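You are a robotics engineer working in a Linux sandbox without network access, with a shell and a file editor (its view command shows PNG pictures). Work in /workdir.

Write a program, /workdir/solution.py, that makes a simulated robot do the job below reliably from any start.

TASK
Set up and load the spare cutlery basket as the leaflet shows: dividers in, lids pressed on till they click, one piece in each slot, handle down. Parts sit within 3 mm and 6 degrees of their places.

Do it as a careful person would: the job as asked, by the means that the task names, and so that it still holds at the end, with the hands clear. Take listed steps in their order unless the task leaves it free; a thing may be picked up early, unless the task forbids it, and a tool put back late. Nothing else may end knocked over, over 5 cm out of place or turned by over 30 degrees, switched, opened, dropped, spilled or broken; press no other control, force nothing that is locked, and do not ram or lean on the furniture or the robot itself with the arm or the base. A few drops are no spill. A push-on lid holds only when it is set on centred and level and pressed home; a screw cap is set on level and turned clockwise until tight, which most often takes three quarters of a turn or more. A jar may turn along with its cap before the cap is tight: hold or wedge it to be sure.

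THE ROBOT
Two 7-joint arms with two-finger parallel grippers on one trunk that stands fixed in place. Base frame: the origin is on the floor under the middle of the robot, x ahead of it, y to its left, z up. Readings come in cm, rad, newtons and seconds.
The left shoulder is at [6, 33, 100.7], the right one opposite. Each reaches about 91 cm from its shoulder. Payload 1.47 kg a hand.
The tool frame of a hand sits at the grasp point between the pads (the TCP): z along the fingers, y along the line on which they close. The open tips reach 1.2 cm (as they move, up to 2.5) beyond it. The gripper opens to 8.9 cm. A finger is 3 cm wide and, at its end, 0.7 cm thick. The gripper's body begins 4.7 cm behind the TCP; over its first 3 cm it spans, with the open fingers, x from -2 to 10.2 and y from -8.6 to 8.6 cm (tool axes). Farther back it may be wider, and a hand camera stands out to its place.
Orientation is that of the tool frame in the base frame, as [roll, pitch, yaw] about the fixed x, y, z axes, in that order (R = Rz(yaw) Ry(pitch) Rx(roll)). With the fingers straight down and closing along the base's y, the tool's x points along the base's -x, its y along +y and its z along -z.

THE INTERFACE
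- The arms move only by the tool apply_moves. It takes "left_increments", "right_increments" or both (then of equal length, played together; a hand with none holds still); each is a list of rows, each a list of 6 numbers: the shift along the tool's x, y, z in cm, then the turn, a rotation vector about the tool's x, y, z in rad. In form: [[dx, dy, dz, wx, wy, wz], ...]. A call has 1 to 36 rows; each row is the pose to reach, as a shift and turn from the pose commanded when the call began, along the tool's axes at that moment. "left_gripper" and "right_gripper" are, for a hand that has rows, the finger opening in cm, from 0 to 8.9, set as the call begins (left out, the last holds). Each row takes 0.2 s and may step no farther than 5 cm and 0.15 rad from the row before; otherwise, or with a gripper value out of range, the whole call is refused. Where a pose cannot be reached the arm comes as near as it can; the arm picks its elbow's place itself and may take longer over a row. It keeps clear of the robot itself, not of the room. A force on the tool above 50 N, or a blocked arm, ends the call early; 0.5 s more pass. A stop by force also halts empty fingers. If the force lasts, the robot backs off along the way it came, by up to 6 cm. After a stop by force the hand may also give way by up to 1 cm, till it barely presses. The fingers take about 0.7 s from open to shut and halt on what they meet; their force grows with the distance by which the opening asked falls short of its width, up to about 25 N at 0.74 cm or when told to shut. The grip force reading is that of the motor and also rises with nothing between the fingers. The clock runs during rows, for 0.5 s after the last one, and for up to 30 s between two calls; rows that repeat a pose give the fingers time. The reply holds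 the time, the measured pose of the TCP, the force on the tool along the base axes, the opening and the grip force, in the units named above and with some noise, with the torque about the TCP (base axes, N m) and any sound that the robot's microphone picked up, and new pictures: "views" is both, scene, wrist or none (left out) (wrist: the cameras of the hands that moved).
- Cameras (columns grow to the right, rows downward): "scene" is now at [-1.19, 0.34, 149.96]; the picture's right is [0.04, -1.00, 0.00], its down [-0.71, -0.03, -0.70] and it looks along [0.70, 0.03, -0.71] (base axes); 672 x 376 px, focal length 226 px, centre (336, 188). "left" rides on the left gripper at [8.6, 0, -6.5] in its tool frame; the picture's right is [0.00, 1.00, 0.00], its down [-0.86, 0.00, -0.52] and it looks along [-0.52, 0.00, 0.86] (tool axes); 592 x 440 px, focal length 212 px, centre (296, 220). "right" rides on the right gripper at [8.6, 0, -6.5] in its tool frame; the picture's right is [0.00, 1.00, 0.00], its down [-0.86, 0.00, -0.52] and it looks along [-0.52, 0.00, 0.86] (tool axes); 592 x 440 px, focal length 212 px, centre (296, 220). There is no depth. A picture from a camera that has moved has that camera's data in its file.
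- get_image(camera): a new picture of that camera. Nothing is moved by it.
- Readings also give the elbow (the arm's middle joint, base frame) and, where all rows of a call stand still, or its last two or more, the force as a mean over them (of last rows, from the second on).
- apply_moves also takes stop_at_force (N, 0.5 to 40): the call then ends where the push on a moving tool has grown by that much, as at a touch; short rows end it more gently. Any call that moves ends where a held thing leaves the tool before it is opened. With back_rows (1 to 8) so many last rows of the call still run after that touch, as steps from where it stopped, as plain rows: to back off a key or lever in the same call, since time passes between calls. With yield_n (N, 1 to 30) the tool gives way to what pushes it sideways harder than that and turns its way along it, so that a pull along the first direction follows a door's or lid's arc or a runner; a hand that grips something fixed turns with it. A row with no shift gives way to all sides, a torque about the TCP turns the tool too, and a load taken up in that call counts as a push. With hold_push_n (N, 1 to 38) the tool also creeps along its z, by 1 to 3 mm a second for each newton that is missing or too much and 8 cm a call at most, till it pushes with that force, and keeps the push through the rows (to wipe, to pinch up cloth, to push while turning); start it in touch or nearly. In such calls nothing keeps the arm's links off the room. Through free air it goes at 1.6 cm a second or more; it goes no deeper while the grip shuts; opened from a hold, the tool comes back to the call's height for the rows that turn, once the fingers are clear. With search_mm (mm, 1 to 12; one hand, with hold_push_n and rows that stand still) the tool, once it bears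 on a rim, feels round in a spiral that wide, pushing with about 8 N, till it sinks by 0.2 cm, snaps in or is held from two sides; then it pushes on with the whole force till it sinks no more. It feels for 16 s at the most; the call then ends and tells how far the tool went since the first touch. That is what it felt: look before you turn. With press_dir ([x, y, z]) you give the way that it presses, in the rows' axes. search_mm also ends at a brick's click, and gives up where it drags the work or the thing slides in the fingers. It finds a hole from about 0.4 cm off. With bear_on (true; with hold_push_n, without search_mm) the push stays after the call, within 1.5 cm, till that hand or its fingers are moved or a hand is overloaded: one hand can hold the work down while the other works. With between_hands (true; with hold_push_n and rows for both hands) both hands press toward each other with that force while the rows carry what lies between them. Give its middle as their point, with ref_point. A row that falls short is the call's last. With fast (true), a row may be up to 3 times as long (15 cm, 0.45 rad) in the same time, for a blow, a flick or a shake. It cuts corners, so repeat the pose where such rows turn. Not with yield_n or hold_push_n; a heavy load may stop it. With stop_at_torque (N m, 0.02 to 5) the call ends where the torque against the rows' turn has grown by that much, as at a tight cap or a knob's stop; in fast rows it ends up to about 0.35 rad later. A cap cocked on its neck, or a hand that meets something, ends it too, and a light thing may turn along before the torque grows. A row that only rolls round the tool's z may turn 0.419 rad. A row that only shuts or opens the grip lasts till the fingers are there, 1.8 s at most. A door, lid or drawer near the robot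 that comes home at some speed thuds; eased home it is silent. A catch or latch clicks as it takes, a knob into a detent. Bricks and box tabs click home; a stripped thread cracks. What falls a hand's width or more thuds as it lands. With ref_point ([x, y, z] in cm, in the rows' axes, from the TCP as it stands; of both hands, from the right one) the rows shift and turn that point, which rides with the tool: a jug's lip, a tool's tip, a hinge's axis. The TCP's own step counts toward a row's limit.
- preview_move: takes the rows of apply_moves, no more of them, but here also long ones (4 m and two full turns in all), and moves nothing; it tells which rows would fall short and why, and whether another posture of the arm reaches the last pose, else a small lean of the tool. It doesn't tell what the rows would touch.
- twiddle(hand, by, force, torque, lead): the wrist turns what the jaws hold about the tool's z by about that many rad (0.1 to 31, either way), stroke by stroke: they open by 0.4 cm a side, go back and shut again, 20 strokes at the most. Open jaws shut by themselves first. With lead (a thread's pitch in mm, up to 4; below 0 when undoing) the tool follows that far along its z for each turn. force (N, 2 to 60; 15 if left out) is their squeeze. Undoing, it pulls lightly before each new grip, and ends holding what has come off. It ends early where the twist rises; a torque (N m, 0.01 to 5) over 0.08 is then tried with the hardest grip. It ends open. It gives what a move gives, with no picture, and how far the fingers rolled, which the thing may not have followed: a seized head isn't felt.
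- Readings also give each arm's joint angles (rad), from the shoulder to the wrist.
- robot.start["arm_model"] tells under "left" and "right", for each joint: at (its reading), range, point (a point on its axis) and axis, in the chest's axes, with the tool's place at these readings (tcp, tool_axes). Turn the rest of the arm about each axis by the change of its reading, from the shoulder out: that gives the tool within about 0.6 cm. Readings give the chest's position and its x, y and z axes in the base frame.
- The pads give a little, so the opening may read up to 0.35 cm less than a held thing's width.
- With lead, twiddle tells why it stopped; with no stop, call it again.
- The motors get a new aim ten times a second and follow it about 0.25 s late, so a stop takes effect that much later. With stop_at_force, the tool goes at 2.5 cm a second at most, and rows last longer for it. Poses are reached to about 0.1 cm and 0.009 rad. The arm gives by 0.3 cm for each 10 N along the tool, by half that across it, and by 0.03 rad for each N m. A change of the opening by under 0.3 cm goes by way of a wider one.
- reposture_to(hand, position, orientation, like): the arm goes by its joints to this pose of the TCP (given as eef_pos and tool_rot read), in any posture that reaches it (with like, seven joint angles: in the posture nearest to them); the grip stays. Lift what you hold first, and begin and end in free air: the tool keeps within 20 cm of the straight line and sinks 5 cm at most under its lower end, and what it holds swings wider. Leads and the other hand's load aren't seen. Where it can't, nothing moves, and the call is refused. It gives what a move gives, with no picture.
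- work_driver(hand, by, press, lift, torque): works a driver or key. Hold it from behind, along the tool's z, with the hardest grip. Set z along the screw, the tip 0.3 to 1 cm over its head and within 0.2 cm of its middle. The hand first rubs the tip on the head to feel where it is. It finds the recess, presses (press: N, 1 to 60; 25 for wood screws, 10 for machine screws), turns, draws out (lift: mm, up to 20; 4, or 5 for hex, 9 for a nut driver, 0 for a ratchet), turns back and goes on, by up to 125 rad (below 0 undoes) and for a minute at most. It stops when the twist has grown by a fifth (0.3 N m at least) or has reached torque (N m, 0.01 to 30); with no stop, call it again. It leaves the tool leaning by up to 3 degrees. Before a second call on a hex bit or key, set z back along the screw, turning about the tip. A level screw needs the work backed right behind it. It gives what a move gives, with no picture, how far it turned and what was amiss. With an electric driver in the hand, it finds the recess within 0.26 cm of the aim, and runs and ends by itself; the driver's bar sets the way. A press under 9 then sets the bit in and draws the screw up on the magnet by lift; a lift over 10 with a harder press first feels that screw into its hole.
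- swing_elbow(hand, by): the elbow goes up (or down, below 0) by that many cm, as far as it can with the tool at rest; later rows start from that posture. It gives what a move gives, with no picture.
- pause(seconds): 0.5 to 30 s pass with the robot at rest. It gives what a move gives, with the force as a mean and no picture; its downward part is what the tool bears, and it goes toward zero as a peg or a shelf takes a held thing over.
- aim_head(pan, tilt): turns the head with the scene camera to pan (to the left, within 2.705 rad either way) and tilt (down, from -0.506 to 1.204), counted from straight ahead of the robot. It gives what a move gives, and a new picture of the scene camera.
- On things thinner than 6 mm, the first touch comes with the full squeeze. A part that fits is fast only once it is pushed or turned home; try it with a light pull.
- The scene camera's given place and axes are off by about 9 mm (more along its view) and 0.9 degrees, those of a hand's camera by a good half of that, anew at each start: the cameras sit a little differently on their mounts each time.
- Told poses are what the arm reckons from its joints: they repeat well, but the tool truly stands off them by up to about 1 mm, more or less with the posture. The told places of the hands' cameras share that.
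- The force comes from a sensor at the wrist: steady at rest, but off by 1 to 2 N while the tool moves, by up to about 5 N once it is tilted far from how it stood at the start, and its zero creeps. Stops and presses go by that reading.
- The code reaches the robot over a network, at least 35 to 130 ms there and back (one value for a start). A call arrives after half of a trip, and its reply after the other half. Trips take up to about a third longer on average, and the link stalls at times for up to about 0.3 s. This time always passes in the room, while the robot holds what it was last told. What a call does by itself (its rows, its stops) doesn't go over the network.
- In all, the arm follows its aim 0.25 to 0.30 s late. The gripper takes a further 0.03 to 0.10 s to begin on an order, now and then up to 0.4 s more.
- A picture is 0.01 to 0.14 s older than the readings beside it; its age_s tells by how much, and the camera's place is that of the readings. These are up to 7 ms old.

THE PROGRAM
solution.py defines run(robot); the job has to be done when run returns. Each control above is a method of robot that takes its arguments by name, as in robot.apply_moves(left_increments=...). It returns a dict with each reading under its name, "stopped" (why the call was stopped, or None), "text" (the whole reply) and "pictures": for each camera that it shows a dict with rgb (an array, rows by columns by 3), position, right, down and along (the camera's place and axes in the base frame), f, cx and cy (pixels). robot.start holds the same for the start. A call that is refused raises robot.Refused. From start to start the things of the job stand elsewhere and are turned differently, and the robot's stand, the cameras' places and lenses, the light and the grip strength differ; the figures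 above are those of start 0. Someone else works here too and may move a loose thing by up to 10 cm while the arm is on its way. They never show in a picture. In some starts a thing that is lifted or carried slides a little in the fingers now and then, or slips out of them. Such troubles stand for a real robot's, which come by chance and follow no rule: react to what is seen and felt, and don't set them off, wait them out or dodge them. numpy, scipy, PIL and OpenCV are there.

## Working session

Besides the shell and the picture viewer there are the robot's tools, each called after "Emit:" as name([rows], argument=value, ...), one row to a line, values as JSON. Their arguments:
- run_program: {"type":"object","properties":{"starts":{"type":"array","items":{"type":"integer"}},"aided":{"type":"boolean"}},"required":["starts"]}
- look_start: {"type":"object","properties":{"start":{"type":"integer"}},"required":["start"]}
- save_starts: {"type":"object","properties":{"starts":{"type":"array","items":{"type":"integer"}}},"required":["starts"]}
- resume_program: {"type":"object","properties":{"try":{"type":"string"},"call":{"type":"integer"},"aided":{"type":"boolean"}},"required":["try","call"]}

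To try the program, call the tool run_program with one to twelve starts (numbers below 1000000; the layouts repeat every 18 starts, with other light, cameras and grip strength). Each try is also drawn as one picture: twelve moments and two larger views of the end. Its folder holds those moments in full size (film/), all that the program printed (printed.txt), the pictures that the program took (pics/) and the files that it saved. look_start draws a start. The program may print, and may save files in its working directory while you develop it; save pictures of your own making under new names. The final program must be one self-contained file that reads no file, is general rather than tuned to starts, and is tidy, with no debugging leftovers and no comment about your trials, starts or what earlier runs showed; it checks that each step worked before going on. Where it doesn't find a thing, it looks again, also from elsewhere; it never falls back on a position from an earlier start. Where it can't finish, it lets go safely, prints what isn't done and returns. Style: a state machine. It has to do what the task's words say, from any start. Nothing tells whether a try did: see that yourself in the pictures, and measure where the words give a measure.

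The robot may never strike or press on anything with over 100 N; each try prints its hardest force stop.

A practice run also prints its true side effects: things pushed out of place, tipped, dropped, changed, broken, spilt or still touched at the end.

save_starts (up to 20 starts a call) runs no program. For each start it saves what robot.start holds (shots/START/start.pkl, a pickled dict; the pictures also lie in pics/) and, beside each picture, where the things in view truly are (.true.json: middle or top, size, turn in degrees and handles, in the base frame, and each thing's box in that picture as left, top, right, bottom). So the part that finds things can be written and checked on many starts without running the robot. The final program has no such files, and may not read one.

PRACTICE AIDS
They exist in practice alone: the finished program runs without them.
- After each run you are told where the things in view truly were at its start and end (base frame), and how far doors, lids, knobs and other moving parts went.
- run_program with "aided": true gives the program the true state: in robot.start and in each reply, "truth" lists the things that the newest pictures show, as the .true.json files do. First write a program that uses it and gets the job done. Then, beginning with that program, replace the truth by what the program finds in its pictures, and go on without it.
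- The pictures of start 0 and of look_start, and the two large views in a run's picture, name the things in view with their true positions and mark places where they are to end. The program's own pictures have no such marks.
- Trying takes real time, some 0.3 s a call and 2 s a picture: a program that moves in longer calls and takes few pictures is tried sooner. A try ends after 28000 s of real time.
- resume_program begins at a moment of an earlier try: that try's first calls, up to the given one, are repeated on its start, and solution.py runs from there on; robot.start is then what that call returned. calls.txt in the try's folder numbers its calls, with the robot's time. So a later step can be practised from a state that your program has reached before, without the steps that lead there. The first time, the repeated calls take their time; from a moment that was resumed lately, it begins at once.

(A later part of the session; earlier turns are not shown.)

```bash
cd /workdir && cat tmp/src_022/c_vision.py
```

```text
# ---------------------------------------------------------------- seeing

# Weights of red, green and blue that bring a colour out against the brown mat and the wood.
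TINTS = {"grey": (-0.5, 0, 1), "blue": (-0.5, 0, 0.5), "red": (0.45, -1, 0.55), "yellow": (-0.45, 1, -0.55),
         "green": (-0.45, 1, -0.55), "orange": (0.5, 0, -0.5)}
# The middle and half width of a colour's hues (degrees), and its least saturation.
HUES = {"blue": (224, 26, 0.30), "red": (-3, 15, 0.28), "yellow": (52, 16, 0.55), "green": (122, 44, 0.20)}

# The least likeness at which a divider's holes count as seen.
PLAIN_MESH = 0.36

# A part's pose, and the share of its edges in view that the picture bears out.
Fit = namedtuple("Fit", "pose share")


class View:
    """A picture of a hand camera, with the camera's and the tool's pose."""

    def __init__(self, picture, tool, opening, correction):
        axes = np.array([picture["right"], picture["down"], picture["along"]], float).T
        self.told = pose_of(picture["position"], Rotation.from_matrix(axes).as_matrix())
        self.camera, self.tool = self.told @ correction, tool
        self.focal, self.centre = picture["f"], np.array([picture["cx"], picture["cy"]]) - 0.5
        rgb = np.asarray(picture["rgb"], np.float32)
        self.rgb = cv2.GaussianBlur(rgb, (0, 0), 0.7)
        self.sharp = cv2.cvtColor(self.rgb, cv2.COLOR_RGB2YCrCb)
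        self.hand = boxes_at(tool, [one for one in hand_boxes(opening) if one.pose[0, 3] < 2], 0.15)

    def project(self, points, camera=None):
        local = placed(inverse(self.camera if camera is None else camera), points)
        return local[..., :2] / np.maximum(local[..., 2:], 0.01) * self.focal + self.centre

    def on_level(self, pixels, z):
        """Where the rays through some pixels meet the level z."""
        rays = np.c_[(pixels - self.centre) / self.focal, np.ones(len(pixels))] @ self.camera[:3, :3].T
        return self.camera[:3, 3] + rays * (z - self.camera[2, 3]) / np.minimum(rays[:, 2:], -1e-3)

    def shows(self, points, boxes=(), camera=None):
        """Which points are in the picture, with neither the hand nor these boxes before them."""
        camera = self.camera if camera is None else camera
        pixels = self.project(points, camera)
        inside = (pixels > 3).all(1) & (pixels < np.array(self.rgb.shape[1::-1]) - 4).all(1)
        return inside & ~hidden(camera[:3, 3], points, self.hand + list(boxes))

    def tint(self, name):
        return self.rgb @ np.array(TINTS[name], np.float32)

    def tint_at(self, name, points):
        return sample(self.tint(name), self.project(points)[None])[0]

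    def coloured(self, name):
        """The pixels that have a handle's colour."""
        middle, width, least = HUES[name]
        red, green, blue = cv2.split(self.rgb)
        hue = np.degrees(np.arctan2(3 ** 0.5 * (green - blue), 2 * red - green - blue))
        saturation = np.ptp(self.rgb, axis=2) / (self.rgb.max(2) + 10)
        amount = self.tint(name) * ((np.abs((hue - middle + 180) % 360 - 180) < width) & (saturation > least))
        return amount > np.maximum(0.35 * cv2.dilate(amount, np.ones((9, 9))), 11)


def sample(image, pixels):
    pixels = pixels.astype(np.float32)
    return cv2.remap(image, pixels[..., 0], pixels[..., 1], cv2.INTER_CUBIC, borderMode=cv2.BORDER_REPLICATE)


def drops_across(image, pixels, normals, reach):
    """Offsets along each normal, in quarter pixels, and by how much the image falls there."""
    offsets = np.arange(-reach - 0.5, reach + 0.51, 0.25)
    line = pixels[:, None] + offsets[:, None] * normals[:, None]
    sideways = (normals[:, ::-1] * (0.7, -0.7))[:, None]
    profile = (sample(image, line - sideways) + sample(image, line) + sample(image, line + sideways)) / 3
    return offsets[2:-2], profile[:, :-4] - profile[:, 4:]


def lock_on(image, pixels, normals, reach):
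    """Offsets along the normals for the shift, turn and scale that best lay the edges on the image."""
    offsets, drops = drops_across(image, pixels, normals, 2 * reach)
    drops = np.clip(cv2.GaussianBlur(drops, (0, 0), sigmaX=3, sigmaY=0.01), -4, 12)
    arms = pixels - pixels.mean(0)
    arms /= np.sqrt((arms ** 2).sum(1).mean())
    effects = np.c_[normals, (arms[:, ::-1] * (1, -1) * normals).sum(1), (arms * normals).sum(1)]
    best, size = np.zeros(4), reach
    for count in (2 * int(reach / 1.5) + 1, 7):
        wide, narrow = np.linspace(-size, size, count), np.linspace(-size, size, 7) * (0.4 if size > 2 else 1)
        tries = best + np.stack(np.meshgrid(wide, wide, narrow, narrow), -1).reshape(-1, 4)
        columns = np.clip(np.rint((tries @ effects.T - offsets[0]) * 4).astype(int), 0, len(offsets) - 1)
        scores = drops[np.arange(len(pixels)), columns].mean(1) - 0.02 * np.linalg.norm(tries, axis=1)
        best, size = tries[scores.argmax()], 1.5
    return effects @ best


def match_edges(view, camera, pose, kind, screens, reach):
    """Look for a part's edges in a picture: widely by its colour, or closely by sharp contrast.

    Gives the points found (part's frame), their pixels and normals, and how many were looked for.
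    """
    edges = kind.edges(placed(inverse(pose), camera[:3, 3]))

    def seen(points):
        return view.project(placed(pose, points), camera)

    pixels = seen(edges.points)
    normals = unit(seen(edges.points + 0.01 * edges.along) - pixels)[:, ::-1] * (1, -1)
    normals *= np.sign(((seen(edges.points + 0.01 * edges.out) - pixels) * normals).sum(1))[:, None]
    beside = placed(pose, edges.points + 0.08 * edges.out + (0, 0, 0.03))
    own = boxes_at(pose, kind.boxes) if kind.tint == "grey" else []
    usable = view.shows(beside, list(screens) + own, camera)
    wall = ((seen(edges.points - edges.wall[:, None] * (0, 0, 1)) - pixels) * normals).sum(1)
    if reach < 2:
        usable &= (wall < 0.4) | (wall > 2.5)
    points, pixels, normals = edges.points[usable], pixels[usable], normals[usable]
    if len(points) < 12:
        return points[:0], pixels[:0], normals[:0], len(edges.points)
    if reach < 2:
        offsets, drops = drops_across(view.sharp, pixels, normals, reach)
        strength, least = np.linalg.norm(drops, axis=2), 4.0
    else:
        tint = view.tint(kind.tint)
        pixels = pixels + normals * lock_on(tint, pixels, normals, reach)[:, None]
        offsets, strength = drops_across(tint, pixels, normals, 2.0)
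        least = 2.5
    peak = strength[:, 1:-1].argmax(1) + 1
    before, top, after = (strength[np.arange(len(peak)), peak + step] for step in (-1, 0, 1))
    found = (top >= before) & (top >= after) & (top > least)
    offset = offsets[peak] + 0.125 * (before - after) / np.minimum(before - 2 * top + after, -1e-6)
    return points[found], (pixels + normals * offset[:, None])[found], normals[found], len(points)


def fit_edges(views, arrange, kind, spread, screens, reach, start=0.0):
    """Find the numbers for which a part's edges lie on those in the pictures.

    arrange(view, numbers) gives the camera's and the part's pose; spread is how far each number may
    lie from zero.  Gives the numbers and, for each view, the share of the edge points that agree.
    """
    scaled = start / spread
    for radius in (reach, 3.0, 1.6, 1.3):
        matches = [match_edges(view, *arrange(view, scaled * spread), kind, screens, radius) for view in views]
        weight = 0.13 * np.sqrt(sum(len(match[0]) for match in matches) / len(views) + 1)

        def misses(values):
            gaps = []
            for view, (points, pixels, normals, _) in zip(views, matches):
                camera, pose = arrange(view, values * spread)
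                gaps.append(((view.project(placed(pose, points), camera) - pixels) * normals).sum(1))
            return gaps

        def softened(values):
            gaps = np.concatenate(misses(values))
            return np.r_[gaps / (1 + (gaps / 0.4) ** 2) ** 0.25, weight * values]

        scaled = least_squares(softened, scaled, max_nfev=25).x
    shares = [(np.abs(gaps) < 0.9).sum() / match[3] for gaps, match in zip(misses(scaled), matches)]
    return scaled * spread, shares


def in_radians(spread):
    return np.r_[spread[:3], np.radians(spread[3:])]


def refine(views, pose, kind, spread, screens=(), reach=8.0, pivot=np.eye(4)):
    """Fit a part's pose to some pictures; spread is in cm and degrees, along the pivot's axes in the part."""
    def arrange(view, numbers):
        return view.camera, pose @ pivot @ nudge(numbers) @ inverse(pivot)

    numbers, shares = fit_edges(views, arrange, kind, in_radians(spread), screens, reach)
    return Fit(arrange(views[0], numbers)[1], np.mean(shares))


def surest(fits):
    return max(fits, key=lambda fit: fit.share, default=Fit(None, 0.0))


def match_piece(views, pose, piece, pivot, spans, screens=(), head=True):
    """Try all slides and turns of a piece; gives the pose that best fits the colours.

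    spans are the most that it may have gone along its length and out of its face, and tilted and veered
    round the pivot.
    """
    ticks = [size * np.arange(-round(span / size), round(span / size) + 1)
             for span, size in zip(spans, (0.15, 0.2, 1, 0.8))]
    steps = np.stack(np.meshgrid(*ticks), -1).reshape(-1, 4)
    moves = np.c_[steps[:, :2], np.radians(steps[:, 2:])] @ np.eye(6)[[0, 2, 4, 5]]
    poses = pose @ pivot @ nudges(moves) @ inverse(pivot)
    scores = -np.linalg.norm(steps * (1.0, 2.0, 0.15, 0.3), axis=1)
    for view in views:
        eye = placed(inverse(pose), view.camera[:3, 3])
        marks = [(piece.tint, piece.edges(eye)), (piece.tint, piece.rivets(eye)), ("grey", piece.head.rim)]
        for tint, edges in marks if head else marks[:2]:
            usable = view.shows(placed(pose, edges.points), screens)
            if usable.any():
                image, points, out = view.tint(tint), edges.points[usable], 0.17 * edges.out[usable]
                inner, outer = (sample(image, view.project(placed_by_each(poses, side)))
                                for side in (points - out, points + out))
                scores += np.clip((inner - outer) / max(np.percentile(inner - outer, 99), 10), -0.3, 1).sum(1)
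    return poses[scores.argmax()]


def lying_pose(view, pose, piece):
    """A piece's pose from close above; its size tells whether it lies on its rails, the mat or the table."""
    pose, middle = levelled(pose, pose[2, 3]), shift(piece.handle / 2)
    eye = placed(inverse(pose), view.camera[:3, 3])
    pose = match_piece([view], pose, piece, middle @ turn("x", -np.degrees(eye[1] / eye[2])), (1.4, 2.4, 0, 0))
    return refine([view], pose, piece, (0.1, 0.3, 0.05, 0.01, 0.01, 1), reach=4.0, pivot=middle).pose


def twist_of(view, pose, piece):
    """By how many degrees a piece is turned about its length, from the slant of its handle's end."""
    xs, ys = np.arange(-0.45, 0.6, 0.02), np.linspace(-0.45, 0.45, 11)
    face = np.stack(np.meshgrid(xs, ys, [piece.half_thickness], indexing="ij"), -1)[:, :, 0]
    colour = sample(view.tint(piece.tint), view.project(placed(pose, face)))
    off, on = colour[:5].mean(0), colour[-8:].mean(0)
    lengths = 0.02 * np.clip(1.6 * (colour - off) / np.maximum(on - off, 1) - 0.3, 0, 1).sum(0)
    eye = placed(inverse(pose), view.camera[:3, 3])
    return np.degrees(np.polyfit(ys, lengths, 1)[0] * eye[2] / eye[0])


def likely_twist(readings):
    """The twist to go by: a small one is hard to tell, so little of it is believed."""
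    mean = np.mean(readings or [0.0])
    return np.clip(mean ** 3 / (mean ** 2 + 20), -12, 12)


def shows_back(view, pose, piece):
    """Whether a hanging spoon shows its back: that mirrors the brown table near the neck, the hollow near the tip."""
    def brownness(way):
        xs = piece.head_at + way * (piece.length - piece.head_at) * np.linspace(0.3, 0.75, 8)
        points = list(product(xs, piece.head.width * np.linspace(-0.22, 0.22, 9), [0]))
        red, _, blue = np.maximum(sample(view.rgb, view.project(placed(pose, points))[None])[0].T, 0)
        return np.percentile(np.log((red + 8) / (blue + 8)), 85)

    return piece.bulge > 0 and brownness(-1) > brownness(1) + 0.08


def calibrate(views, basket):
    """How a camera truly sits on its mount, and the basket's pose, from several views of the rim.

    In each posture the hand may also stand a little off its readings.  The camera's place along its
    view is the least sure, so the fit begins from several, and takes the views up in either order.
    """
    def arrange(view, numbers):
        astray = shift(*numbers[12:].reshape(-1, 3)[views.index(view)])
        return astray @ view.told @ nudge(numbers), basket @ nudge(numbers[6:])

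    spread = np.r_[in_radians((0.7, 0.7, 1.2, 1, 1, 1)), in_radians((0.7, 0.7, 0.02, 0.01, 0.01, 1)),
                   np.full(3 * len(views), 0.07)]
    results = []
    for along, order in product((0.0, -1.5, -3.0, 1.5), (views, views[:2] + views[:1:-1])):
        numbers, shares = along * np.eye(len(spread))[2], [0.0]
        for count in range(1, len(views) + 1):
            reach = 18.0 if count == 1 else 10.0
            numbers, shares = fit_edges(order[:count], arrange, BASKET, spread, (), reach, numbers)
        results.append((nudge(numbers), Fit(basket @ nudge(numbers[6:]), min(shares))))
    return max(results, key=lambda result: result[1].share)


def scan(view, kind, centre, size, headings):
    """Where a grey part's pattern lies in a stretch of the table, as (likeness, pose), best first."""
    cell = 0.15 if kind is DIVIDER else 0.25
    xs, ys = (middle + np.arange(-half, half, cell) for middle, half in zip(centre, size))
    points = np.stack([*np.meshgrid(xs, ys, indexing="ij"), np.full((len(xs), len(ys)), MAT_Z + kind.top)], -1)
    coarse = points[::3, ::3]
    open_to_view = view.shows(coarse.reshape(-1, 3)).reshape(coarse.shape[:2]).astype(np.float32)
    mask = cv2.resize(open_to_view, points.shape[1::-1], interpolation=cv2.INTER_NEAREST)
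    image = sample(view.tint("grey"), view.project(points)) * mask
    across, along = np.meshgrid(*[np.arange(-15, 15.01, cell)] * 2)
    best, best_heading = np.full(image.shape, -1.0), np.zeros(image.shape)

    def summed(picture, kernel):
        return cv2.filter2D(picture, -1, kernel, borderType=cv2.BORDER_CONSTANT)

    for degrees in headings:
        cos, sin = np.cos(np.radians(degrees)), np.sin(np.radians(degrees))
        signs = kind.pattern(cos * along + sin * across, cos * across - sin * along)
        border = int(min(np.argwhere(signs).min(), len(signs) - 1 - np.argwhere(signs).max()))
        signs = signs[border:len(signs) - border, border:len(signs) - border]
        means, spreads, cover = [], 0.0, 1.0
        for kernel in ((signs > 0), (signs < 0)):
            kernel = (kernel / kernel.sum()).astype(np.float32)
            seen = np.maximum(summed(mask, kernel), 1e-3)
            means.append(summed(image, kernel) / seen)
            spreads = spreads + np.maximum(summed(image ** 2, kernel) / seen - means[-1] ** 2, 0)
            cover = np.minimum(cover, seen)
        contrast = means[0] - means[1]
        likeness = np.where(cover > 0.6, contrast / np.sqrt(contrast ** 2 + 2 * spreads + 100), -1)
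        best_heading[likeness > best] = degrees
        best = np.maximum(best, likeness)
    peaks = np.argwhere((best > 0.4) & (best == cv2.dilate(best, np.ones((int(3 / cell) + 1,) * 2))))
    found = [(best[i, j], shift(xs[i], ys[j], MAT_Z) @ turn("z", best_heading[i, j])) for i, j in peaks]
    return sorted(found, key=lambda one: -one[0])


def guess_baskets(view, centre):
    """Rough poses that the basket may have, each with y toward the end that looks more orange."""
    handle = [(x, y, 6.9) for x in (-1.5, 0, 1.5) for y in np.arange(13.4, 15.3, 0.3)]
    return [max((pose, pose @ turn("z", 180)),
                key=lambda one: np.percentile(view.tint_at("orange", placed(one, handle)), 80))
            for likeness, pose in scan(view, BASKET, centre, (30, 45), range(-88, 92, 4))[:3] if likeness > 0.5]


def find_handles(view, piece):
    """Rough poses of the pieces of one kind that lie on the table, by the colour of their handles."""
    z = MAT_Z + piece.on_rails
    count, labels = cv2.connectedComponents(view.coloured(piece.tint).astype(np.uint8))
    poses = []
    for label in 1 + np.flatnonzero(np.bincount(labels.ravel(), minlength=count)[1:] > 60):
        points = view.on_level(np.argwhere(labels == label)[:, ::-1].astype(float), z)[:, :2]
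        along, across = np.linalg.eigh(np.cov(points.T))[1].T[::-1]
        (start, end), (left, right) = (np.percentile(points @ axis, (0.5, 99.5)) for axis in (along, across))
        if 0.8 < (end - start) / piece.handle < 1.2 and 0.7 < right - left < 2.6:
            middle = along * (start + end) / 2 + across * (left + right) / 2
            poses.append(shift(*middle, z) @ turn("z", np.degrees(np.arctan2(along[1], along[0])))
                         @ shift(-piece.handle / 2))
    return poses


def head_likeness(view, piece, pose, screens):
    """How much greyer the place of the head is than the table just beside it."""
    def greyness(across):
        lengths = np.linspace(piece.handle + 0.4, piece.head_at, 16)
        points = placed(pose, [(x, side * across, 0) for x in lengths for side in (1, -1)])
        red, _, blue = sample(view.rgb, view.project(points)[None])[0].T
        return np.where(view.shows(points, screens), (blue - red) / (blue + red + 20), np.nan)

    gain = greyness(0.12) - greyness(piece.head.width / 2 + 0.5)
    return np.nanmedian(gain) if np.isfinite(gain).sum() > 8 else 0.04


def has_colour(view, kind, pose):
    """Whether the top face of a part at this pose has the part's colour."""
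    if kind in PIECES:
        face = placed(pose, [(x, 0, kind.half_thickness) for x in (1, 3.5, 5, 6, 8.5)])
        return np.median(view.tint_at(kind.tint, face)) > 8
    face = placed(pose, [(x, 0, kind.top) for x in (-4.5, -2.2, -1.2, 1.2, 2.2, 4.5)])
    red, _, blue = np.median(sample(view.rgb, view.project(face)[None])[0], axis=0)
    return 0.85 * red - 6 < blue < 1.45 * red + 10


def stands_out(view, piece, pose):
    """Whether the top of a piece's handle is more colourful than the grey lid on either side of it."""
    def colourfulness(ys):
        face = placed(pose, [(piece.handle - x, y, piece.half_thickness) for x in (0, 0.3, 0.6) for y in ys])
        rgb = sample(view.rgb, view.project(face)[None])[0]
        return np.percentile(np.ptp(rgb, axis=1) / (rgb.max(1) + 8) + view.tint_at(piece.tint, face) / 50, 60)

    return colourfulness((-0.3, 0, 0.3)) - colourfulness((-1.3, 1.3)) > 0.4


def find_parts(view, kind, centre, size, screens, expected=None):
    """The poses of the loose parts of one kind in a stretch of the table, the surest first.

    Only a close look, at a part that is expected there, tells its height and how it tilts.
    """
    hints, free = ([], 0.1) if expected is None else ([expected], 1.0)
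    fits = []
    if kind in PIECES:
        for pose in find_handles(view, kind) + hints:
            fit = refine([view], pose, kind, (1, 1, 0.6 * free, 2 * free, 3 * free, 5), screens, 5.0,
                         shift(kind.handle / 2))
            both = (fit.pose, fit.pose @ shift(kind.handle) @ turn("z", 180))
            fits.append(Fit(max(both, key=lambda one: head_likeness(view, kind, one, screens)), fit.share))
    else:
        step, spread = (6, (1, 1, 0.5, 3, 3, 6)) if kind is LID else (3, (1, 1, 0.05, 0.1, 0.3, 3))
        guesses = scan(view, kind, centre, size, range(0, 180, step))[:12]
        for pose in [pose for likeness, pose in guesses if likeness > 0.75] + hints:
            if clearance(placed(pose, [(0, 0, 1)]), screens) > 2.5:
                fits.append(refine([view], pose, kind, spread, screens, 4.0))
    poses, least = [], 0.3 if kind in PIECES else 0.85 if kind is DIVIDER and expected is None else 0.6
    for pose, share in sorted(fits, key=lambda fit: -fit.share):
        middle = placed(pose, [kind.boxes[0].pose[:3, 3]])
        taken = [one for other in poses for one in boxes_at(other, kind.boxes)]
        inside = (np.abs(middle[0, :2] - centre) < size).all()
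        if share > least and inside and has_colour(view, kind, pose) and clearance(middle, screens + taken) > 0.5:
            poses.append(pose)
    return poses


def stray_grey(view, known, table):
    """A picture a third the size: 1 for grey that no known box explains, -1 for bare table, 0 if unsure."""
    rows, columns = np.mgrid[1:view.rgb.shape[0]:3, 1:view.rgb.shape[1]:3]
    points = view.on_level(np.c_[columns.ravel(), rows.ravel()], MAT_Z - 1)
    bare = within(*placed(inverse(table.pose), points).T[:2], *table.half[:2])
    bare[bare] = ~hidden(view.camera[:3, 3], points[bare], view.hand + boxes_at(np.eye(4), known, 0.25))
    red, _, blue = cv2.split(view.rgb[rows, columns])
    bare = bare.reshape(rows.shape) & (red < 235)
    bare[[0, -1]] = bare[:, [0, -1]] = False
    blueness = np.log((blue + 8) / (red + 8))
    usual = np.percentile(blueness[bare], 35) if bare.any() else 0.0
    return (np.clip((blueness - usual - 0.27) / 0.1, -1, 1) * bare).astype(np.float32)


def stray_spots(views, known, table):
    """The places on the table with the most grey that no known box explains, the likeliest first."""
    xs, ys = (np.arange(-half, half, 0.5) for half in table.half[:2])
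    points = placed(table.pose, np.stack([*np.meshgrid(xs, ys, indexing="ij"), np.ones((len(xs), len(ys)))], -1))
    grey = np.max([sample(stray_grey(view, known, table), (view.project(points) - 1) / 3) for view in views], 0)
    amount = cv2.GaussianBlur(cv2.erode(np.maximum(grey, 0), np.ones((2, 2))), (0, 0), 6)
    peaks = np.argwhere((amount > 0.02) & (amount == cv2.dilate(amount, np.ones((21, 21)))))
    return [points[i, j] for i, j in sorted(peaks, key=lambda peak: -amount[tuple(peak)])]


def anneal(score, guesses, spread, first_tries):
    """The pose near some guesses that scores best, by random tries in ever narrower circles."""
    random, poses = np.random.default_rng(0), np.array(guesses)
    for size in np.geomspace(1, 0.04, 14):
        steps = random.normal(size=(first_tries if size == 1 else 1500, 6)) * in_radians(spread) * size
        poses = np.concatenate([poses, poses[random.integers(len(poses), size=len(steps))] @ nudges(steps)])
        poses = poses[np.argsort(-score(poses))[:int(150 * size)]]
    return poses[0]


def mesh_likeness(view, poses):
    """For each pose of a divider, how plainly its holes and its outline show: 0 if not at all, 1 at most."""
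    def colours(points):
        return sample(view.sharp, view.project(placed_by_each(faces, points)))

    def differing(spot, others):
        usual = np.mean(others, axis=0)
        contrast = np.linalg.norm(spot - usual, axis=2)
        roughness = 1.5 * np.linalg.norm(others - usual, axis=3).mean(0)
        return np.maximum((contrast - roughness) / (contrast + roughness + 15), 0).mean(1)

    faces, normals, holes, rim = poses.copy(), poses[:, :3, 1], DIVIDER.holes, DIVIDER.rim
    facing = (unit(view.camera[:3, 3] - placed_by_each(poses, holes).mean(1)) * normals).sum(1)
    faces[:, :3, 3] += 0.2 * np.sign(facing)[:, None] * normals
    bars = [colours(holes + (x, 0, z)) for x, z in ((-0.38, 0), (0.38, 0), (0, -0.44), (0, 0.44))]
    border = [colours(rim.points - depth * rim.out) for depth in (0.12, 0.4)]
    likeness = 0.6 * differing(colours(holes), bars) + 0.4 * differing(colours(rim.points + 0.25 * rim.out), border)
    return likeness * np.clip(4 * np.abs(facing) - 1, 0, 1)


def match_mesh(views, pose, pivot, spread):
    """Fit a divider, either way up, to pictures of its face; spread is along the axes of the pivot."""
    def likeness(poses):
        return np.array([mesh_likeness(view, poses) for view in views])

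    def score(pivots):
        moved = np.linalg.norm(placed_by_each(pivots @ offset, corners) - placed(pose, corners), axis=2)
        return likeness(pivots @ offset).mean(0) - 0.02 * moved.mean(1)

    offset, corners = inverse(pivot) @ pose, DIVIDER.holes[[0, 5, -6, -1]]
    best = anneal(score, [pivot], spread, 10000) @ offset
    both = np.array([best, best @ DIVIDER.upside_down])
    return Fit(both[np.argmax(likeness(both).mean(0) + (0.02, 0))], likeness(both).max())


def find_fallen(views, kind, spot, known, table):
    """The pose of a divider or lid that lies or leans anyhow near a spot, or None."""
    def covering(poses):
        """How much stray grey the part's plate covers."""
        points, scores = placed_by_each(poses, face), 0.0
        for view, image in zip(views, images):
            facing = np.abs((unit(view.camera[:3, 3] - poses[:, :3, 3]) * poses[:, :3, across]).sum(1))
            scores = scores + (facing + 0.1) * sample(image, (view.project(points) - 1) / 3).mean(1)
        return scores

    plate, most = kind.boxes[0], 90 if kind is DIVIDER else 45
    across, images = plate.half.argmin(), [stray_grey(view, known, table) for view in views]
    ticks = [[0.0] if axis == across else np.linspace(-0.93, 0.93, 9) * half for axis, half in enumerate(plate.half)]
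    face = np.stack(np.meshgrid(*ticks), -1).reshape(-1, 3)
    tilts = [turn("z", way) @ turn("x", roll) for way in range(0, 180, 15) for roll in range(-most, most, 15)]
    guesses = [shift(*spot[:2], MAT_Z + 0.5 + np.abs(tilt[2, :3]) @ plate.half) @ tilt for tilt in tilts]
    middle = anneal(covering, guesses, (2, 1.5, 1.5, 12, 8, 12), 6000)
    pose = middle @ inverse(plate.pose)
    if kind is DIVIDER:
        pose, share = match_mesh(views, pose, middle, (0.4, 0.3, 0.4, 4, 3, 4))
    else:
        pose, share = refine(views, pose, kind, (0.5, 0.5, 0.5, 5, 5, 5), known, 6.0, plate.pose)
    return pose if share > (PLAIN_MESH if kind is DIVIDER else 0.6) else None
```

```bash
cd /workdir && cat src/d_arm.py src/e_bench.py
```

```text
# ---------------------------------------------------------------- moving

class Trouble(Exception):
    """A step did not go as planned."""


class NoWay(Trouble):
    """No move was found that serves, or the robot would not make it."""


class Displaced(Trouble):
    """The basket is not where it was."""


class Part:
    """One part: its kind, and its pose on the table or, while it is held, in the tool frame."""

    def __init__(self, kind, pose):
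        self.kind, self.pose = kind, pose

    @property
    def fallen(self):
        return self.pose[2, 2] < np.cos(np.radians(14))

    def boxes(self, frame=np.eye(4), margin=0.0):
        return boxes_at(frame @ self.pose, self.kind.boxes, margin)


class Linkage:
    """An arm's joints: where they put the tool, and which angles suit a pose best."""

    # The easy range of each joint, the strain per radian beyond it, and the strain per radian within.
    EASY = np.array([(-1.4, -0.9, -1.0, 1.15, -1.5, -0.9, -2.5), (1.4, 1.3, 1.0, 2.7, 1.5, 1.8, 2.5)])
    BEYOND = np.array((1.0, 1.0, 1.0, 3.3, 1.0, 2.0, 3.0))
    WITHIN = np.array((0.05, 0.05, 0.45, 0.0, 0.3, 0.05, 0.1))
    SEEDS = np.array([(0, 0.3, 0, 1.7, swivel, bend, roll) for swivel, bend in ((0, 1), (1.3, 0.6), (-1.3, 0.6))
                      for roll in (-2, 0, 2)], float)

    def __init__(self, model, chest):
        self.rest, self.limits = np.array(model["at"]), np.array(model["range"]).T + ((0.12,), (-0.12,))
        self.limits[0, 3] = 0.7
        self.points = placed(chest, model["point"])
        self.axes = unit(np.array(model["axis"])) @ chest[:3, :3].T
        self.tool = chest @ pose_of(model["tcp"], np.transpose(model["tool_axes"]))
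        self.wall_y = -np.inf

    def forward(self, angles):
        """For each row of angles: the tool's pose, and each joint's point and axis."""
        frames, points, axes = np.tile(np.eye(4), (len(angles), 1, 1)), [], []
        for point, axis, change in zip(self.points, self.axes, (angles - self.rest).T):
            points.append(frames[:, :3, :3] @ point + frames[:, :3, 3])
            axes.append(frames[:, :3, :3] @ axis)
            joint = np.tile(np.eye(4), (len(angles), 1, 1))
            joint[:, :3, :3] = Rotation.from_rotvec(change[:, None] * axis).as_matrix()
            joint[:, :3, 3] = point - joint[:, :3, :3] @ point
            frames = frames @ joint
        return frames @ self.tool, np.stack(points, 1), np.stack(axes, 1)

    def wall_room(self, points, axes):
        """How far the elbow, the forearm's bulge and the wrist keep from the wall on the right."""
        return np.min([points[:, 3, 1] - 7, (points - 7.5 * axes)[:, 5, 1] - 6.5, points[:, 6, 1] - 5], 0) - self.wall_y

    def solve(self, goals, angles, ease=(3.0,) * 22):
        """From these angles on, reach each goal, easing the joints on the way; gives angles and strains.

        Strain also comes of being near the wall, or near a posture in which the joints line up.
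        """
        for weight in (*ease, *[0.003] * 8):
            tools, points, axes = self.forward(angles)
            twist = Rotation.from_matrix(goals[:, :3, :3] @ tools[:, :3, :3].transpose(0, 2, 1)).as_rotvec()
            miss = np.c_[goals[:, :3, 3] - tools[:, :3, 3], 20 * twist]
            effect = np.concatenate([np.cross(axes, tools[:, None, :3, 3] - points), 20 * axes], 2)
            beyond = angles - np.clip(angles, *self.EASY)
            slope = self.BEYOND ** 2 * beyond + self.WITHIN ** 2 * angles
            stiffness = weight * (self.BEYOND ** 2 * (beyond != 0) + self.WITHIN ** 2) + 1
            step = np.linalg.solve(effect @ effect.transpose(0, 2, 1) + stiffness[:, None] * np.eye(7),
                                   effect @ miss[..., None] - weight * slope[..., None])[..., 0]
            angles = np.clip(angles + step / np.maximum(np.abs(step).max(1, keepdims=True) / 0.4, 1), *self.limits)
        strains = (((self.BEYOND * beyond) ** 2 + (self.WITHIN * angles) ** 2).sum(1)
                   + 1.5 * np.maximum(1 - np.linalg.svd(effect, compute_uv=False)[:, -1] / 3, 0) ** 2
                   + 6 * np.maximum(1 - self.wall_room(points, axes) / 4, 0) ** 2)
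        return angles, np.where(np.linalg.norm(miss, axis=1) < 0.15, strains, np.inf)

    def postures(self, goals):
        """For each goal, the angles and strains of the postures that the seeds lead to."""
        angles, strains = self.solve(np.repeat(goals, len(self.SEEDS), 0), np.tile(self.SEEDS, (len(goals), 1)))
        return angles.reshape(len(goals), -1, 7), strains.reshape(len(goals), -1)

    def strains(self, goals):
        """How hard each goal is to reach: about 0 if easy, over 2 if awkward, infinite if out of reach."""
        return self.postures(goals)[1].min(1)

    def swings(self, first, last, count):
        """That many swings from one posture to another, each ending on the straight line between them.

        Gives each one's last pose and angles, and the tool's way; nothing if the tool would stray far.
        """
        angles = np.linspace(first, last, count + 1)
        poses = self.forward(angles)[0]
        poses[:, :3, 3] = np.linspace(poses[0, :3, 3], poses[-1, :3, 3], count + 1)
        angles, strains = self.solve(poses, angles, ease=(0.003,) * 6)
        ways = [self.forward(np.linspace(*pair, 24 // count + 1)) for pair in zip(angles, angles[1:])]
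        for tools, *joints in ways:
            places, room = tools[:, :3, 3], self.wall_room(*joints)
            astray = np.linalg.norm(places - np.linspace(places[0], places[-1], len(places)), axis=1).max()
            sinks = places[:, 2].min() < places[[0, -1], 2].min() - 4
            if astray > 16 or sinks or room.min() < min(room[0], 1.0) or np.isinf(strains[1:]).any():
                return [], []
        return list(zip(poses[1:], angles[1:])), np.concatenate([way[0] for way in ways])


class Link:
    """The robot's controls, and the newest readings."""

    def __init__(self, robot):
        self.robot, self.readings = robot, dict(robot.start)

    def call(self, control, **arguments):
        try:
            reply = getattr(self.robot, control)(**arguments)
        except self.robot.Refused as refusal:
            raise NoWay(f"{control} was refused: {refusal}") from None
        self.readings.update(reply)
        return reply


class Arm:
    """One arm, with its camera and what it holds."""

    # How far to rise before a swing, to sink after it, and to draw back toward the robot for it.
    DETOURS = ((0, 0, 0), (0, 5, 0), (5, 0, 0), (5, 5, 0), (10, 0, 0), (10, 5, 0), (5, 10, 0), (10, 10, 0), (10, 5, 6),
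               (10, 10, 6), (16, 5, 0), (16, 10, 0), (16, 10, 10), (22, 10, 0), (22, 18, 0), (22, 18, 10),
               (22, 22, 16), (3, 5, 6), (5, 10, 10))

    def __init__(self, link, side):
        readings = link.readings
        self.link, self.side, self.sign = link, side, 1 if side == "left" else -1
        self.linkage = Linkage(readings["arm_model"][side],
                               pose_of(readings["chest position"], np.transpose(readings["chest axes"])))
        self.correction, self.load, self.grip, self.heard = np.eye(4), None, None, ""
        self.scatter, self.twists = np.zeros(3), []

    def reading(self, name):
        return np.array(self.link.readings[f"{self.side}_{name}"], float)

    @property
    def pose(self):
        return pose_of(self.reading("eef_pos"), Rotation.from_euler("xyz", self.reading("tool_rot")).as_matrix())

    @property
    def opening(self):
        return float(self.reading("gripper_width"))

    @property
    def aim(self):
        """The pose last commanded, from which rows count: the tool stands a little off it."""
        return shift(*-self.scatter) @ self.pose

    def boxes(self):
        """The hand and what it holds, in the tool frame."""
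        return hand_boxes(self.opening) + (self.load.boxes() if self.load else [])

    def holding_at(self, pose):
        """The tool's pose that brings the load to this pose."""
        return pose @ inverse(self.load.pose)

    def setting_down(self, spot):
        """The tool's pose that brings the load to a spot, or as near above it as the mat lets the hand come."""
        tool = self.holding_at(spot)
        return raised(tool, max(MAT_Z - placed(tool, skin(hand_boxes(self.opening), 99))[:, 2].min(), 0))

    def pads(self):
        """The place between the pads, in the load's frame: there it slides and tilts most easily."""
        return shift(*placed(inverse(self.load.pose), (0, 0, 1.5)))

    def roll_load(self, degrees):
        """Take the load as turned about its length, and so as no longer held fit to be put in."""
        self.load.pose = self.load.pose @ turn("x", degrees)
        self.grip = self.grip._replace(tool=inverse(self.load.pose), last=False)

    def sight_load(self, views, spread, screens=(), reach=10.0, shape=None):
        """Measure how the load, or that shape of it, sits in the fingers."""
        kind = self.load.kind
        fit = refine(views, self.pose @ self.load.pose, shape or kind, spread, screens, reach, self.pads())
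        if fit.share < 0.35:
            raise Trouble(f"the {kind.name} does not sit in the fingers as it should")
        self.load.pose = inverse(self.pose) @ fit.pose

    def match_load(self, views, spans, screens=(), head=True):
        """Find how far a piece has slid and tilted in the fingers."""
        pose = match_piece(views, self.pose @ self.load.pose, self.load.kind, self.pads(), spans, screens, head)
        self.load.pose = inverse(self.pose) @ pose

    def match_divider(self, view, spread):
        """Find how a divider sits in the fingers, if the picture shows its face; spread is along the tool's axes."""
        fit = match_mesh([view], self.pose @ self.load.pose, self.pose @ shift(z=1.5), spread)
        if fit.share > PLAIN_MESH:
            before, self.load.pose = self.load.pose, inverse(self.pose) @ fit.pose
            if apart(before, self.load.pose)[1] > 90:
                self.roll_load(0)
                raise NoWay("the divider is the other way up")

    def sight_hanging(self, view):
        """Measure how a piece hangs from its head."""
        self.match_load([view], (1.2, 0, 14, 3.2), head=False)
        self.sight_load([view], (0.03, 0.1, 0.05, 0.01, 1, 2), reach=6.0)
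        before = likely_twist(self.twists)
        self.twists.append(before + twist_of(view, self.pose @ self.load.pose, self.load.kind))
        self.load.pose = self.load.pose @ turn("x", likely_twist(self.twists) - before)

    def feel_load(self, lower, view):
        """The load's origin hangs that much lower than it seemed, on the same line of sight."""
        pose = self.pose @ self.load.pose
        sight = (pose - self.pose @ inverse(view.tool) @ view.camera)[:3, 3]
        self.load.pose = inverse(self.pose) @ shift(*sight * -lower / sight[2]) @ pose

    def look(self):
        picture = self.link.call("get_image", camera=self.side)["pictures"][self.side]
        return View(picture, self.pose, self.opening, self.correction)

    def order(self, control, goal, **arguments):
        """Give an order that moves the arm to a goal; tells whether a touch ended it."""
        moving = apart(self.pose, goal)[0] > 0.3
        reply = self.link.call(control, **arguments)
        miss = self.pose[:3, 3] - goal[:3, 3]
        self.scatter = 0.65 * miss * (np.linalg.norm(miss) < 0.2)
        self.heard += reply["text"]
        lost = "left the tool" in reply["text"]
        if self.load and (self.opening < 0.15 or lost and f"({self.side} hand)" in reply["text"]):
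            self.load = None
            raise Trouble("the part slipped out of the fingers")
        if "out of reach" in reply["text"]:
            raise NoWay(f"the {self.side} arm fell short")
        if moving and (lost or reply["stopped"] and "stop_at_force" not in arguments):
            raise Trouble(f"the {self.side} arm was stopped: {reply['stopped']}")
        return bool(reply["stopped"])

    def move(self, *legs, grip=None, limit=None, push=None):
        """Go straight to each (pose, cm per row), bearing down by push N; tells whether a touch of limit N ended it."""
        waypoints = [self.aim]
        for goal, pace in legs:
            start, step = waypoints[-1], step_between(waypoints[-1], goal)
            count = int(np.ceil(max(np.linalg.norm(step[:3]) / pace, np.linalg.norm(step[3:]) / 0.1) - 1e-3))
            waypoints += [start @ nudge(step * (index + 1) / count) for index in range(count)]
        waypoints = waypoints[1:] + waypoints[-1:]
        options = {"stop_at_force": limit, "hold_push_n": push, f"{self.side}_gripper": grip}
        options = {name: value for name, value in options.items() if value is not None}
        for first in range(0, len(waypoints), 36):
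            rows = waypoints[first:first + 36]
            options[f"{self.side}_increments"] = [step_between(self.aim, pose).tolist() for pose in rows]
            if self.order("apply_moves", rows[-1], **options):
                return True
        return False

    def open(self, opening):
        self.load = None
        if abs(self.opening - opening) > 0.3:
            self.move(grip=opening)

    def close(self, load, grip):
        self.move(grip=0.0)
        if self.opening < 0.2 or abs(self.opening - grip.width) > 0.33 + 0.04 * grip.width:
            raise Trouble(f"the fingers did not get hold of the {load.kind.name}")
        self.load, self.grip, self.twists = load, grip, []

    def back_off(self):
        """Let go of anything but the load, and rise till the hand and the load are well above the lids."""
        self.move(grip=0.0 if self.load else min(self.opening + 1.2, 8.8))
        lowest = placed(self.pose, skin(self.boxes()))[:, 2].min()
        rise = MAT_Z + BASKET.top + (4 if self.load else 9) - lowest
        if rise > 0:
            self.move((raised(self.pose, rise), 2))

    def travel(self, goal, obstacles):
        """Swing by the joints to a pose, in shorter swings if the robot will not make a long one."""
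        route = self.route(goal, obstacles, (1, 3))
        try:
            self.follow(*route)
        except NoWay:
            self.follow(*self.route(goal, obstacles, (3,)))

    def follow(self, before, swings, after):
        if before:
            self.move(*[(pose, 3.5) for pose in before])
        for pose, angles in swings:
            self.order("reposture_to", pose, hand=self.side, position=pose[:3, 3].tolist(), like=angles.tolist(),
                       orientation=Rotation.from_matrix(pose[:3, :3]).as_euler("xyz").tolist())
        if after:
            self.move(*[(pose, 3.0) for pose in after])

    def route(self, goal, obstacles, counts):
        """A free way to a pose: straight moves as far as need be, one of counts swings, and straight moves."""
        def room(tools):
            return clearance(np.vstack([placed(tool, points) for tool in tools]), obstacles)
< truncated lines 295-296 >
... rise, _, back in self.DETOURS])
        ends = np.array([shift(-back / 2, 0, fall) @ goal for _, fall, back in self.DETOURS])
        now, points = np.tile(self.reading("joint angles"), (len(starts), 1)), skin(self.boxes(), 1.5)
        firsts, first_strains = self.linkage.solve(starts, now, ease=(0.003,) * 6)
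        [postures], [strains] = self.linkage.postures(np.array([goal]))
        costs = strains + 0.12 * np.abs(postures - now[0]).max(1)
        for posture in postures[np.unique(costs.round(2), return_index=True)[1][:3]]:
            lasts, last_strains = self.linkage.solve(ends, np.tile(posture, (len(ends), 1)), ease=(3.0,) * 4)
            for wanted, count, (index, (rise, fall, back)) in product((3.0, 1.5), counts, enumerate(self.DETOURS)):
                if np.isinf(last_strains[index]) or (rise and np.isinf(first_strains[index])):
                    continue
                needed = min(wanted, room([starts[index], ends[index]]) - 0.2)
                swings, way = self.linkage.swings(firsts[index], lasts[index], count) if needed > 1.0 else ([], [])
                if swings and room(way) >= needed:
                    return ([raised(starts[0], rise - back / 2), starts[index]] if rise else [],
                            swings[:-1] + [(ends[index], lasts[index])],
                            [raised(goal, fall - back / 4), goal] if fall else [])
        raise NoWay(f"the {self.side} arm found no free way")


# ---------------------------------------------------------------- what is known of the table

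TABLE = box((25, 130), (-90, 90), (MAT_Z - 10, MAT_Z))
# In the frame of the basket as first found: where loose parts may lie, the room that the leaflet may
# take up, and the wall to the right of the table.
WORKTOP = box((-23.5, 10.5), (-58, 58), (-1, 1))
LEAFLET = box((10.5, 45), (-35, 35), (0, 27))
WALL = box((-90, 45), (-80, -64.5), (-70, 90))


def middle_of(part):
    return placed(part.pose, part.kind.boxes[0].pose[:3, 3])


def settled(pose):
    """A part's measured pose, taken as level unless it clearly tilts."""
    return pose if pose[2, 2] < np.cos(np.radians(3.5)) else levelled(pose, pose[2, 3])


def is_new(part, others):
    return clearance([middle_of(part)], [one for other in others for one in other.boxes()]) > 0.6


class Bench:
    """The basket, the parts that are in it and those that are loose, as last seen."""

    def __init__(self):
        self.basket = self.home = self.front = None
        self.loose, self.holders, self.stands, self.fitted = [], [], [], []

    @property
    def worktop(self):
        return boxes_at(self.home, [WORKTOP])[0]

    def loaded_basket(self):
        return boxes_at(self.basket, BASKET.body) + [one for part in self.fitted for one in part.boxes(self.basket)]

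    def obstacles(self, but=None):
        """Everything on the table but one loose part."""
        if self.basket is None:
            return [box((25, 130), (-90, 90), (MAT_Z, MAT_Z + 12))]
        loose = [one for part in self.loose if part is not but for one in part.boxes()]
        return self.holders + boxes_at(self.home, [LEAFLET, WALL]) + self.loaded_basket() + loose

    def note_loose(self, parts):
        """Take these for the loose parts; the first ones seen also tell where the stands and rails are."""
        self.loose = sorted(parts, key=lambda part: -part.pose[1, 3])
        if self.front is None:
            self.holders = [one for part in parts for one in boxes_at(settled(part.pose), part.kind.holder)]
            dividers = [part.pose[:3, 3] for part in parts if part.kind is DIVIDER]
            self.front = shift(*np.median(dividers or [placed(self.basket, (-16, 0, 0))], axis=0)[:2], MAT_Z)

    def standing(self, frame):
        """The boxes of the cutlery that stands in the basket."""
        return [one for part in self.fitted if part.kind in PIECES for one in part.boxes(frame)]

    def fit_basket(self, view, guess, spread, screens=()):
        assembly = Assembly([(part.kind, part.pose) for part in self.fitted if part.kind not in PIECES])
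        screens = list(screens) + self.standing(guess)
        return surest(refine([view], guess, assembly, spread, screens, reach, shift(z=BASKET.top)) for reach in (4, 10))

    def find_basket(self, view, centre):
        """Look for the basket all round a place; tells whether it is there."""
        guesses = guess_baskets(view, centre) + ([] if self.basket is None else [self.basket])
        pose, share = surest(self.fit_basket(view, guess, (1, 1, 0.7, 1, 1, 3)) for guess in guesses)
        if share > 0.55:
            self.basket = levelled(pose @ shift(z=BASKET.top), MAT_Z)
            self.home = self.basket if self.home is None else self.home
        return share > 0.55

    def sight_basket(self, view, screens=()):
        """The basket's pose as this picture shows it."""
        fit = self.fit_basket(view, self.basket, (0.5, 0.5, 0.15, 0.3, 0.3, 2), screens)
        if fit.share < 0.5:
            raise Displaced("the basket is not where it was")
        self.basket = levelled(fit.pose @ shift(z=BASKET.top), MAT_Z)
        return levelled(fit.pose @ shift(z=BASKET.top), fit.pose[2, 3])

    def sight_lid(self, view, place):
        """The basket's pose, that of a lid near this place in the basket's frame, and the share seen of it."""
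        basket = self.sight_basket(view, boxes_at(self.basket @ place, LID.boxes, 0.2))
        fit = refine([view], basket @ place, LID, (0.4, 0.4, 0.4, 3, 3, 3))
        return basket, inverse(basket) @ fit.pose, fit.share

    def sight_loose(self, view, part, expected):
        """A loose part's pose from close by; of poses that are the same for it, the one nearest to expected."""
        kind, centre = part.kind, middle_of(part)
        if kind is DIVIDER and part.fallen:
            fit = match_mesh([view], expected, expected @ kind.boxes[0].pose, (0.5, 0.1, 0.5, 1.5, 3, 1.5))
            near = [fit.pose if fit.share > PLAIN_MESH else expected]
        else:
            near = [pose for pose in find_parts(view, kind, centre[:2], (9, 9), self.loaded_basket(), expected)
                    if np.linalg.norm(middle_of(Part(kind, pose)) - centre) < 2]
        if not near:
            raise Trouble(f"the {kind.name} is not where it was")
        pose = lying_pose(view, near[0], kind) @ face_up(expected) if kind in PIECES else settled(near[0])
        return min((pose @ turn("z", flip) for flip in kind.flips), key=lambda one: apart(one, expected)[1])


# ---------------------------------------------------------------- planning

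# Which arm takes which loose part, by which end and which of its grips; and whether it only lays the part
# down to be taken anew.
Plan = namedtuple("Plan", "cost arm part flip grip relay", defaults=(None, None, 0, 0, False))
# The grip with which the other hand takes a part over, and the pose in which it is offered.
Passing = namedtuple("Passing", "cost grip offer", defaults=(None, None))


def camera_at(place, way, lean):
    """The tool's pose that puts its camera at a place, toward the heading way and leaning that way."""
    return shift(*place) @ turn("z", way) @ tool_over(0, 0, lean, depth=0) @ shift(-8.6, 0, 6.5)


def crowding(points, obstacles, wanted):
    """A cost for points that come nearer to something than wanted; infinite where they touch."""
    room = clearance(points, obstacles)
    return 3 * max(1 - room / wanted, 0) if room > 0 else np.inf


def reach_costs(arm, tools, distance):
    """The arm's greatest strain on the way to each tool pose from that far back."""
    goals = np.array([backed(tool, distance * part) for tool in tools for part in (0, 0.5, 1)])
    return arm.linkage.strains(goals).reshape(-1, 3).max(1) if len(goals) else np.zeros(0)


def grip_costs(arm, pose, grips):
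    """How well the arm can hold a part at this pose with each grip."""
    return reach_costs(arm, [pose @ grip.tool for grip in grips], 10) + [grip.dislike for grip in grips]


def approach_cost(kind, pose, grip, obstacles):
    """How close the open hand comes to other things on its way to a grip; infinite if there is no room."""
    tool = pose @ grip.tool
    if np.isinf(grip.dislike) or tool[2, 2] > -0.6:
        return np.inf
    if placed(tool, hand_skin(grip.width))[:, 2].min() < floor_under(kind, pose) - 0.05:
        return np.inf
    way = [placed(backed(tool, distance), hand_skin(grip.opening)) for distance in (-grip.sink, 3)]
    return crowding(np.vstack(way), obstacles, 0.6)


def cheapest(options, costs, aim):
    if not np.isfinite(costs).any():
        raise NoWay(f"there is no way to {aim}")
    return options[int(np.argmin(costs))]


def ways_to_take(bench, arms, part, tried):
    """Plans that only pick a part up, each with its grip; one like a tool pose already tried costs more."""
    kind, obstacles, ways = part.kind, bench.obstacles(but=part), []
    for flip in kind.flips:
        pose = settled(part.pose) @ turn("z", flip)
        grips = kind.grips(pose)
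        repeats = [sum(np.less(apart(pose @ grip.tool, tool), (1.2, 8)).all() for tool in tried) for grip in grips]
        costs = 1.5 * np.array(repeats) + [approach_cost(kind, pose, grip, obstacles) for grip in grips]
        free = np.flatnonzero(np.isfinite(costs))
        for arm in arms:
            strains = grip_costs(arm, pose, [grips[index] for index in free])
            ways += [(Plan(costs[index] + strain, arm, part, flip, index), grips[index])
                     for index, strain in zip(free, strains)]
    return sorted(ways, key=lambda way: way[0].cost)


def plan_passing(bench, giver, held, taker, step, most=np.inf):
    """The cheapest way to hand over a part held with some grip and put it in, unless that costs more than most."""
    grips, giving = step.kind.last_grips(), boxes_at(held.tool, hand_boxes(held.opening))
    costs = (np.minimum(grip_costs(taker, bench.basket @ step.place, grips), 20)
             + [crowding(placed(grip.tool, hand_skin(grip.opening)), giving, 1.5) for grip in grips])
    cost, grip = costs.min(), grips[costs.argmin()]
    if cost + 0.5 >= most:
        return Passing(np.inf)
    offers = [bench.front @ offer for offer in step.kind.offers(taker.sign, held)]
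    points, obstacles = skin(giving + boxes_at(grip.tool, hand_boxes(grip.opening)), 1.5), [TABLE] + bench.obstacles()
    wrists = placed(held.tool, (0, 0, -20)) - placed(grip.tool, (0, 0, -20))
    crossing = [max(12 - giver.sign * offer[1, :3] @ wrists, 0) for offer in offers]
    costs = (reach_costs(giver, [offer @ held.tool for offer in offers], 5)
             + reach_costs(taker, [offer @ grip.tool for offer in offers], 8)
             + [crowding(placed(offer, points), obstacles, 2.5) for offer in offers] + crossing)
    return Passing(cost + costs.min(), grip, offers[costs.argmin()])


def plan_step(bench, arms, step, tried):
    """The cheapest plan for a step.  Parts are preferred in their order, and a fallen one before the rest."""
    kind, place, best = step.kind, bench.basket @ step.place, Plan(np.inf)
    relaying = min(grip_costs(arm, place, kind.last_grips()).min() for arm in arms) + (3 if kind is LID else 5)
    for index, part in enumerate(part for part in bench.loose if part.kind is kind):
        rank = index + 3 * (not part.fallen)
        for plan, grip in ways_to_take(bench, arms, part, tried) if best.cost > rank + 4 else []:
            cost, taker = plan.cost + rank, arms[plan.arm is arms[0]]
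            if cost >= best.cost:
                break
            if grip.last:
                placing = grip_costs(plan.arm, place, [grip])[0]
            else:
                placing = plan_passing(bench, plan.arm, grip, taker, step, min(best.cost - cost, relaying)).cost
            plan = plan._replace(cost=cost + min(placing, relaying), relay=relaying < placing)
            best = min(best, plan, key=lambda one: one.cost)
    return best


def plan_spot(bench, arm, taker):
    """Where an arm can put its load for the taker to pick it up: in a stand, or on a free spot of the table."""
    kind, obstacles = arm.load.kind, bench.obstacles()
    if kind is DIVIDER and arm.opening < 1:
        spots = [stand @ turn("z", flip) for stand in bench.stands for flip in kind.flips]
        obstacles = [one for one in obstacles if not any(one is holder for holder in bench.holders)]
    else:
        spots = [bench.front @ shift(x, y) @ lying
                 for x in (0, -2.5, 4) for y in range(-48, 49, 6) for lying in kind.lying]
    spots = [spot for spot in spots if arm.holding_at(spot)[2, 2] < 0]
    tools = [arm.setting_down(spot) for spot in spots]
    points = np.vstack([hand_skin(arm.grip.opening), skin(arm.load.boxes(), 0.35)])
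    costs = reach_costs(arm, tools, 6) + [(tool @ arm.load.pose - spot)[2, 3] ** 2 for tool, spot in zip(tools, spots)]
    for index in np.flatnonzero(np.isfinite(costs)):
        costs[index] += crowding(placed(tools[index], points), obstacles, 1.0)
        costs[index] += 0.02 * np.linalg.norm(spots[index][:2, 3] - bench.front[:2, 3])
    best, least = None, np.inf
    for index in np.argsort(costs):
        if costs[index] + 1 < least:
            ways = ways_to_take(bench, [taker], Part(kind, spots[index]), [])
            cost = costs[index] + min([plan.cost for plan, _ in ways] + [10])
            best, least = (spots[index], cost) if cost < least else (best, least)
    if best is None:
        raise NoWay(f"there is no way to lay the {kind.name} down")
    return best


def plan_drag(bench, arms, part):
    """How to pull a part to where there is room to grip it: the arm, the tool's pose on it, and the shift."""
    kind, middle, obstacles = part.kind, middle_of(part), bench.obstacles(but=part)
    points = skin(part.boxes(shift(z=0.3)), 0.5)

    def pull_cost(pull):
        x, y, _ = placed(inverse(bench.worktop.pose) @ pull, middle)
        room = clearance(np.vstack([points + share * pull[:3, 3] for share in (0.5, 1)]), obstacles)
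        if room < 0 or not within(x, y, *bench.worktop.half[:2] - 4):
            return np.inf
        pose = pull @ part.pose
        gripping = min(approach_cost(kind, pose, grip, obstacles) + grip.dislike for grip in kind.grips(pose))
        return min(gripping, 10) - min(room, 2) + 0.2 * np.linalg.norm(pull[:3, 3])

    pulls = [shift(*placed(turn("z", way), (length, 0, 0))) for length in (2.5, 5) for way in range(0, 360, 30)]
    pull = cheapest(pulls, [pull_cost(pull) for pull in pulls], f"take a {kind.name}")
    options = [(arm, shift(*middle) @ turn("z", way) @ tool_over(0, kind.boxes[0].half.min() + corner_drop(lean), lean))
               for arm in arms for way in (0, 45, -45, 90, -90) for lean in (0, 15)]
    costs = [reach_costs(arm, [tool, pull @ tool], 8).max()
             + crowding(np.vstack([placed(one, hand_skin(0.0)) for one in (tool, pull @ tool)]), obstacles, 1.0)
             for arm, tool in options]
    return *cheapest(options, costs, f"reach a {kind.name}"), pull
```

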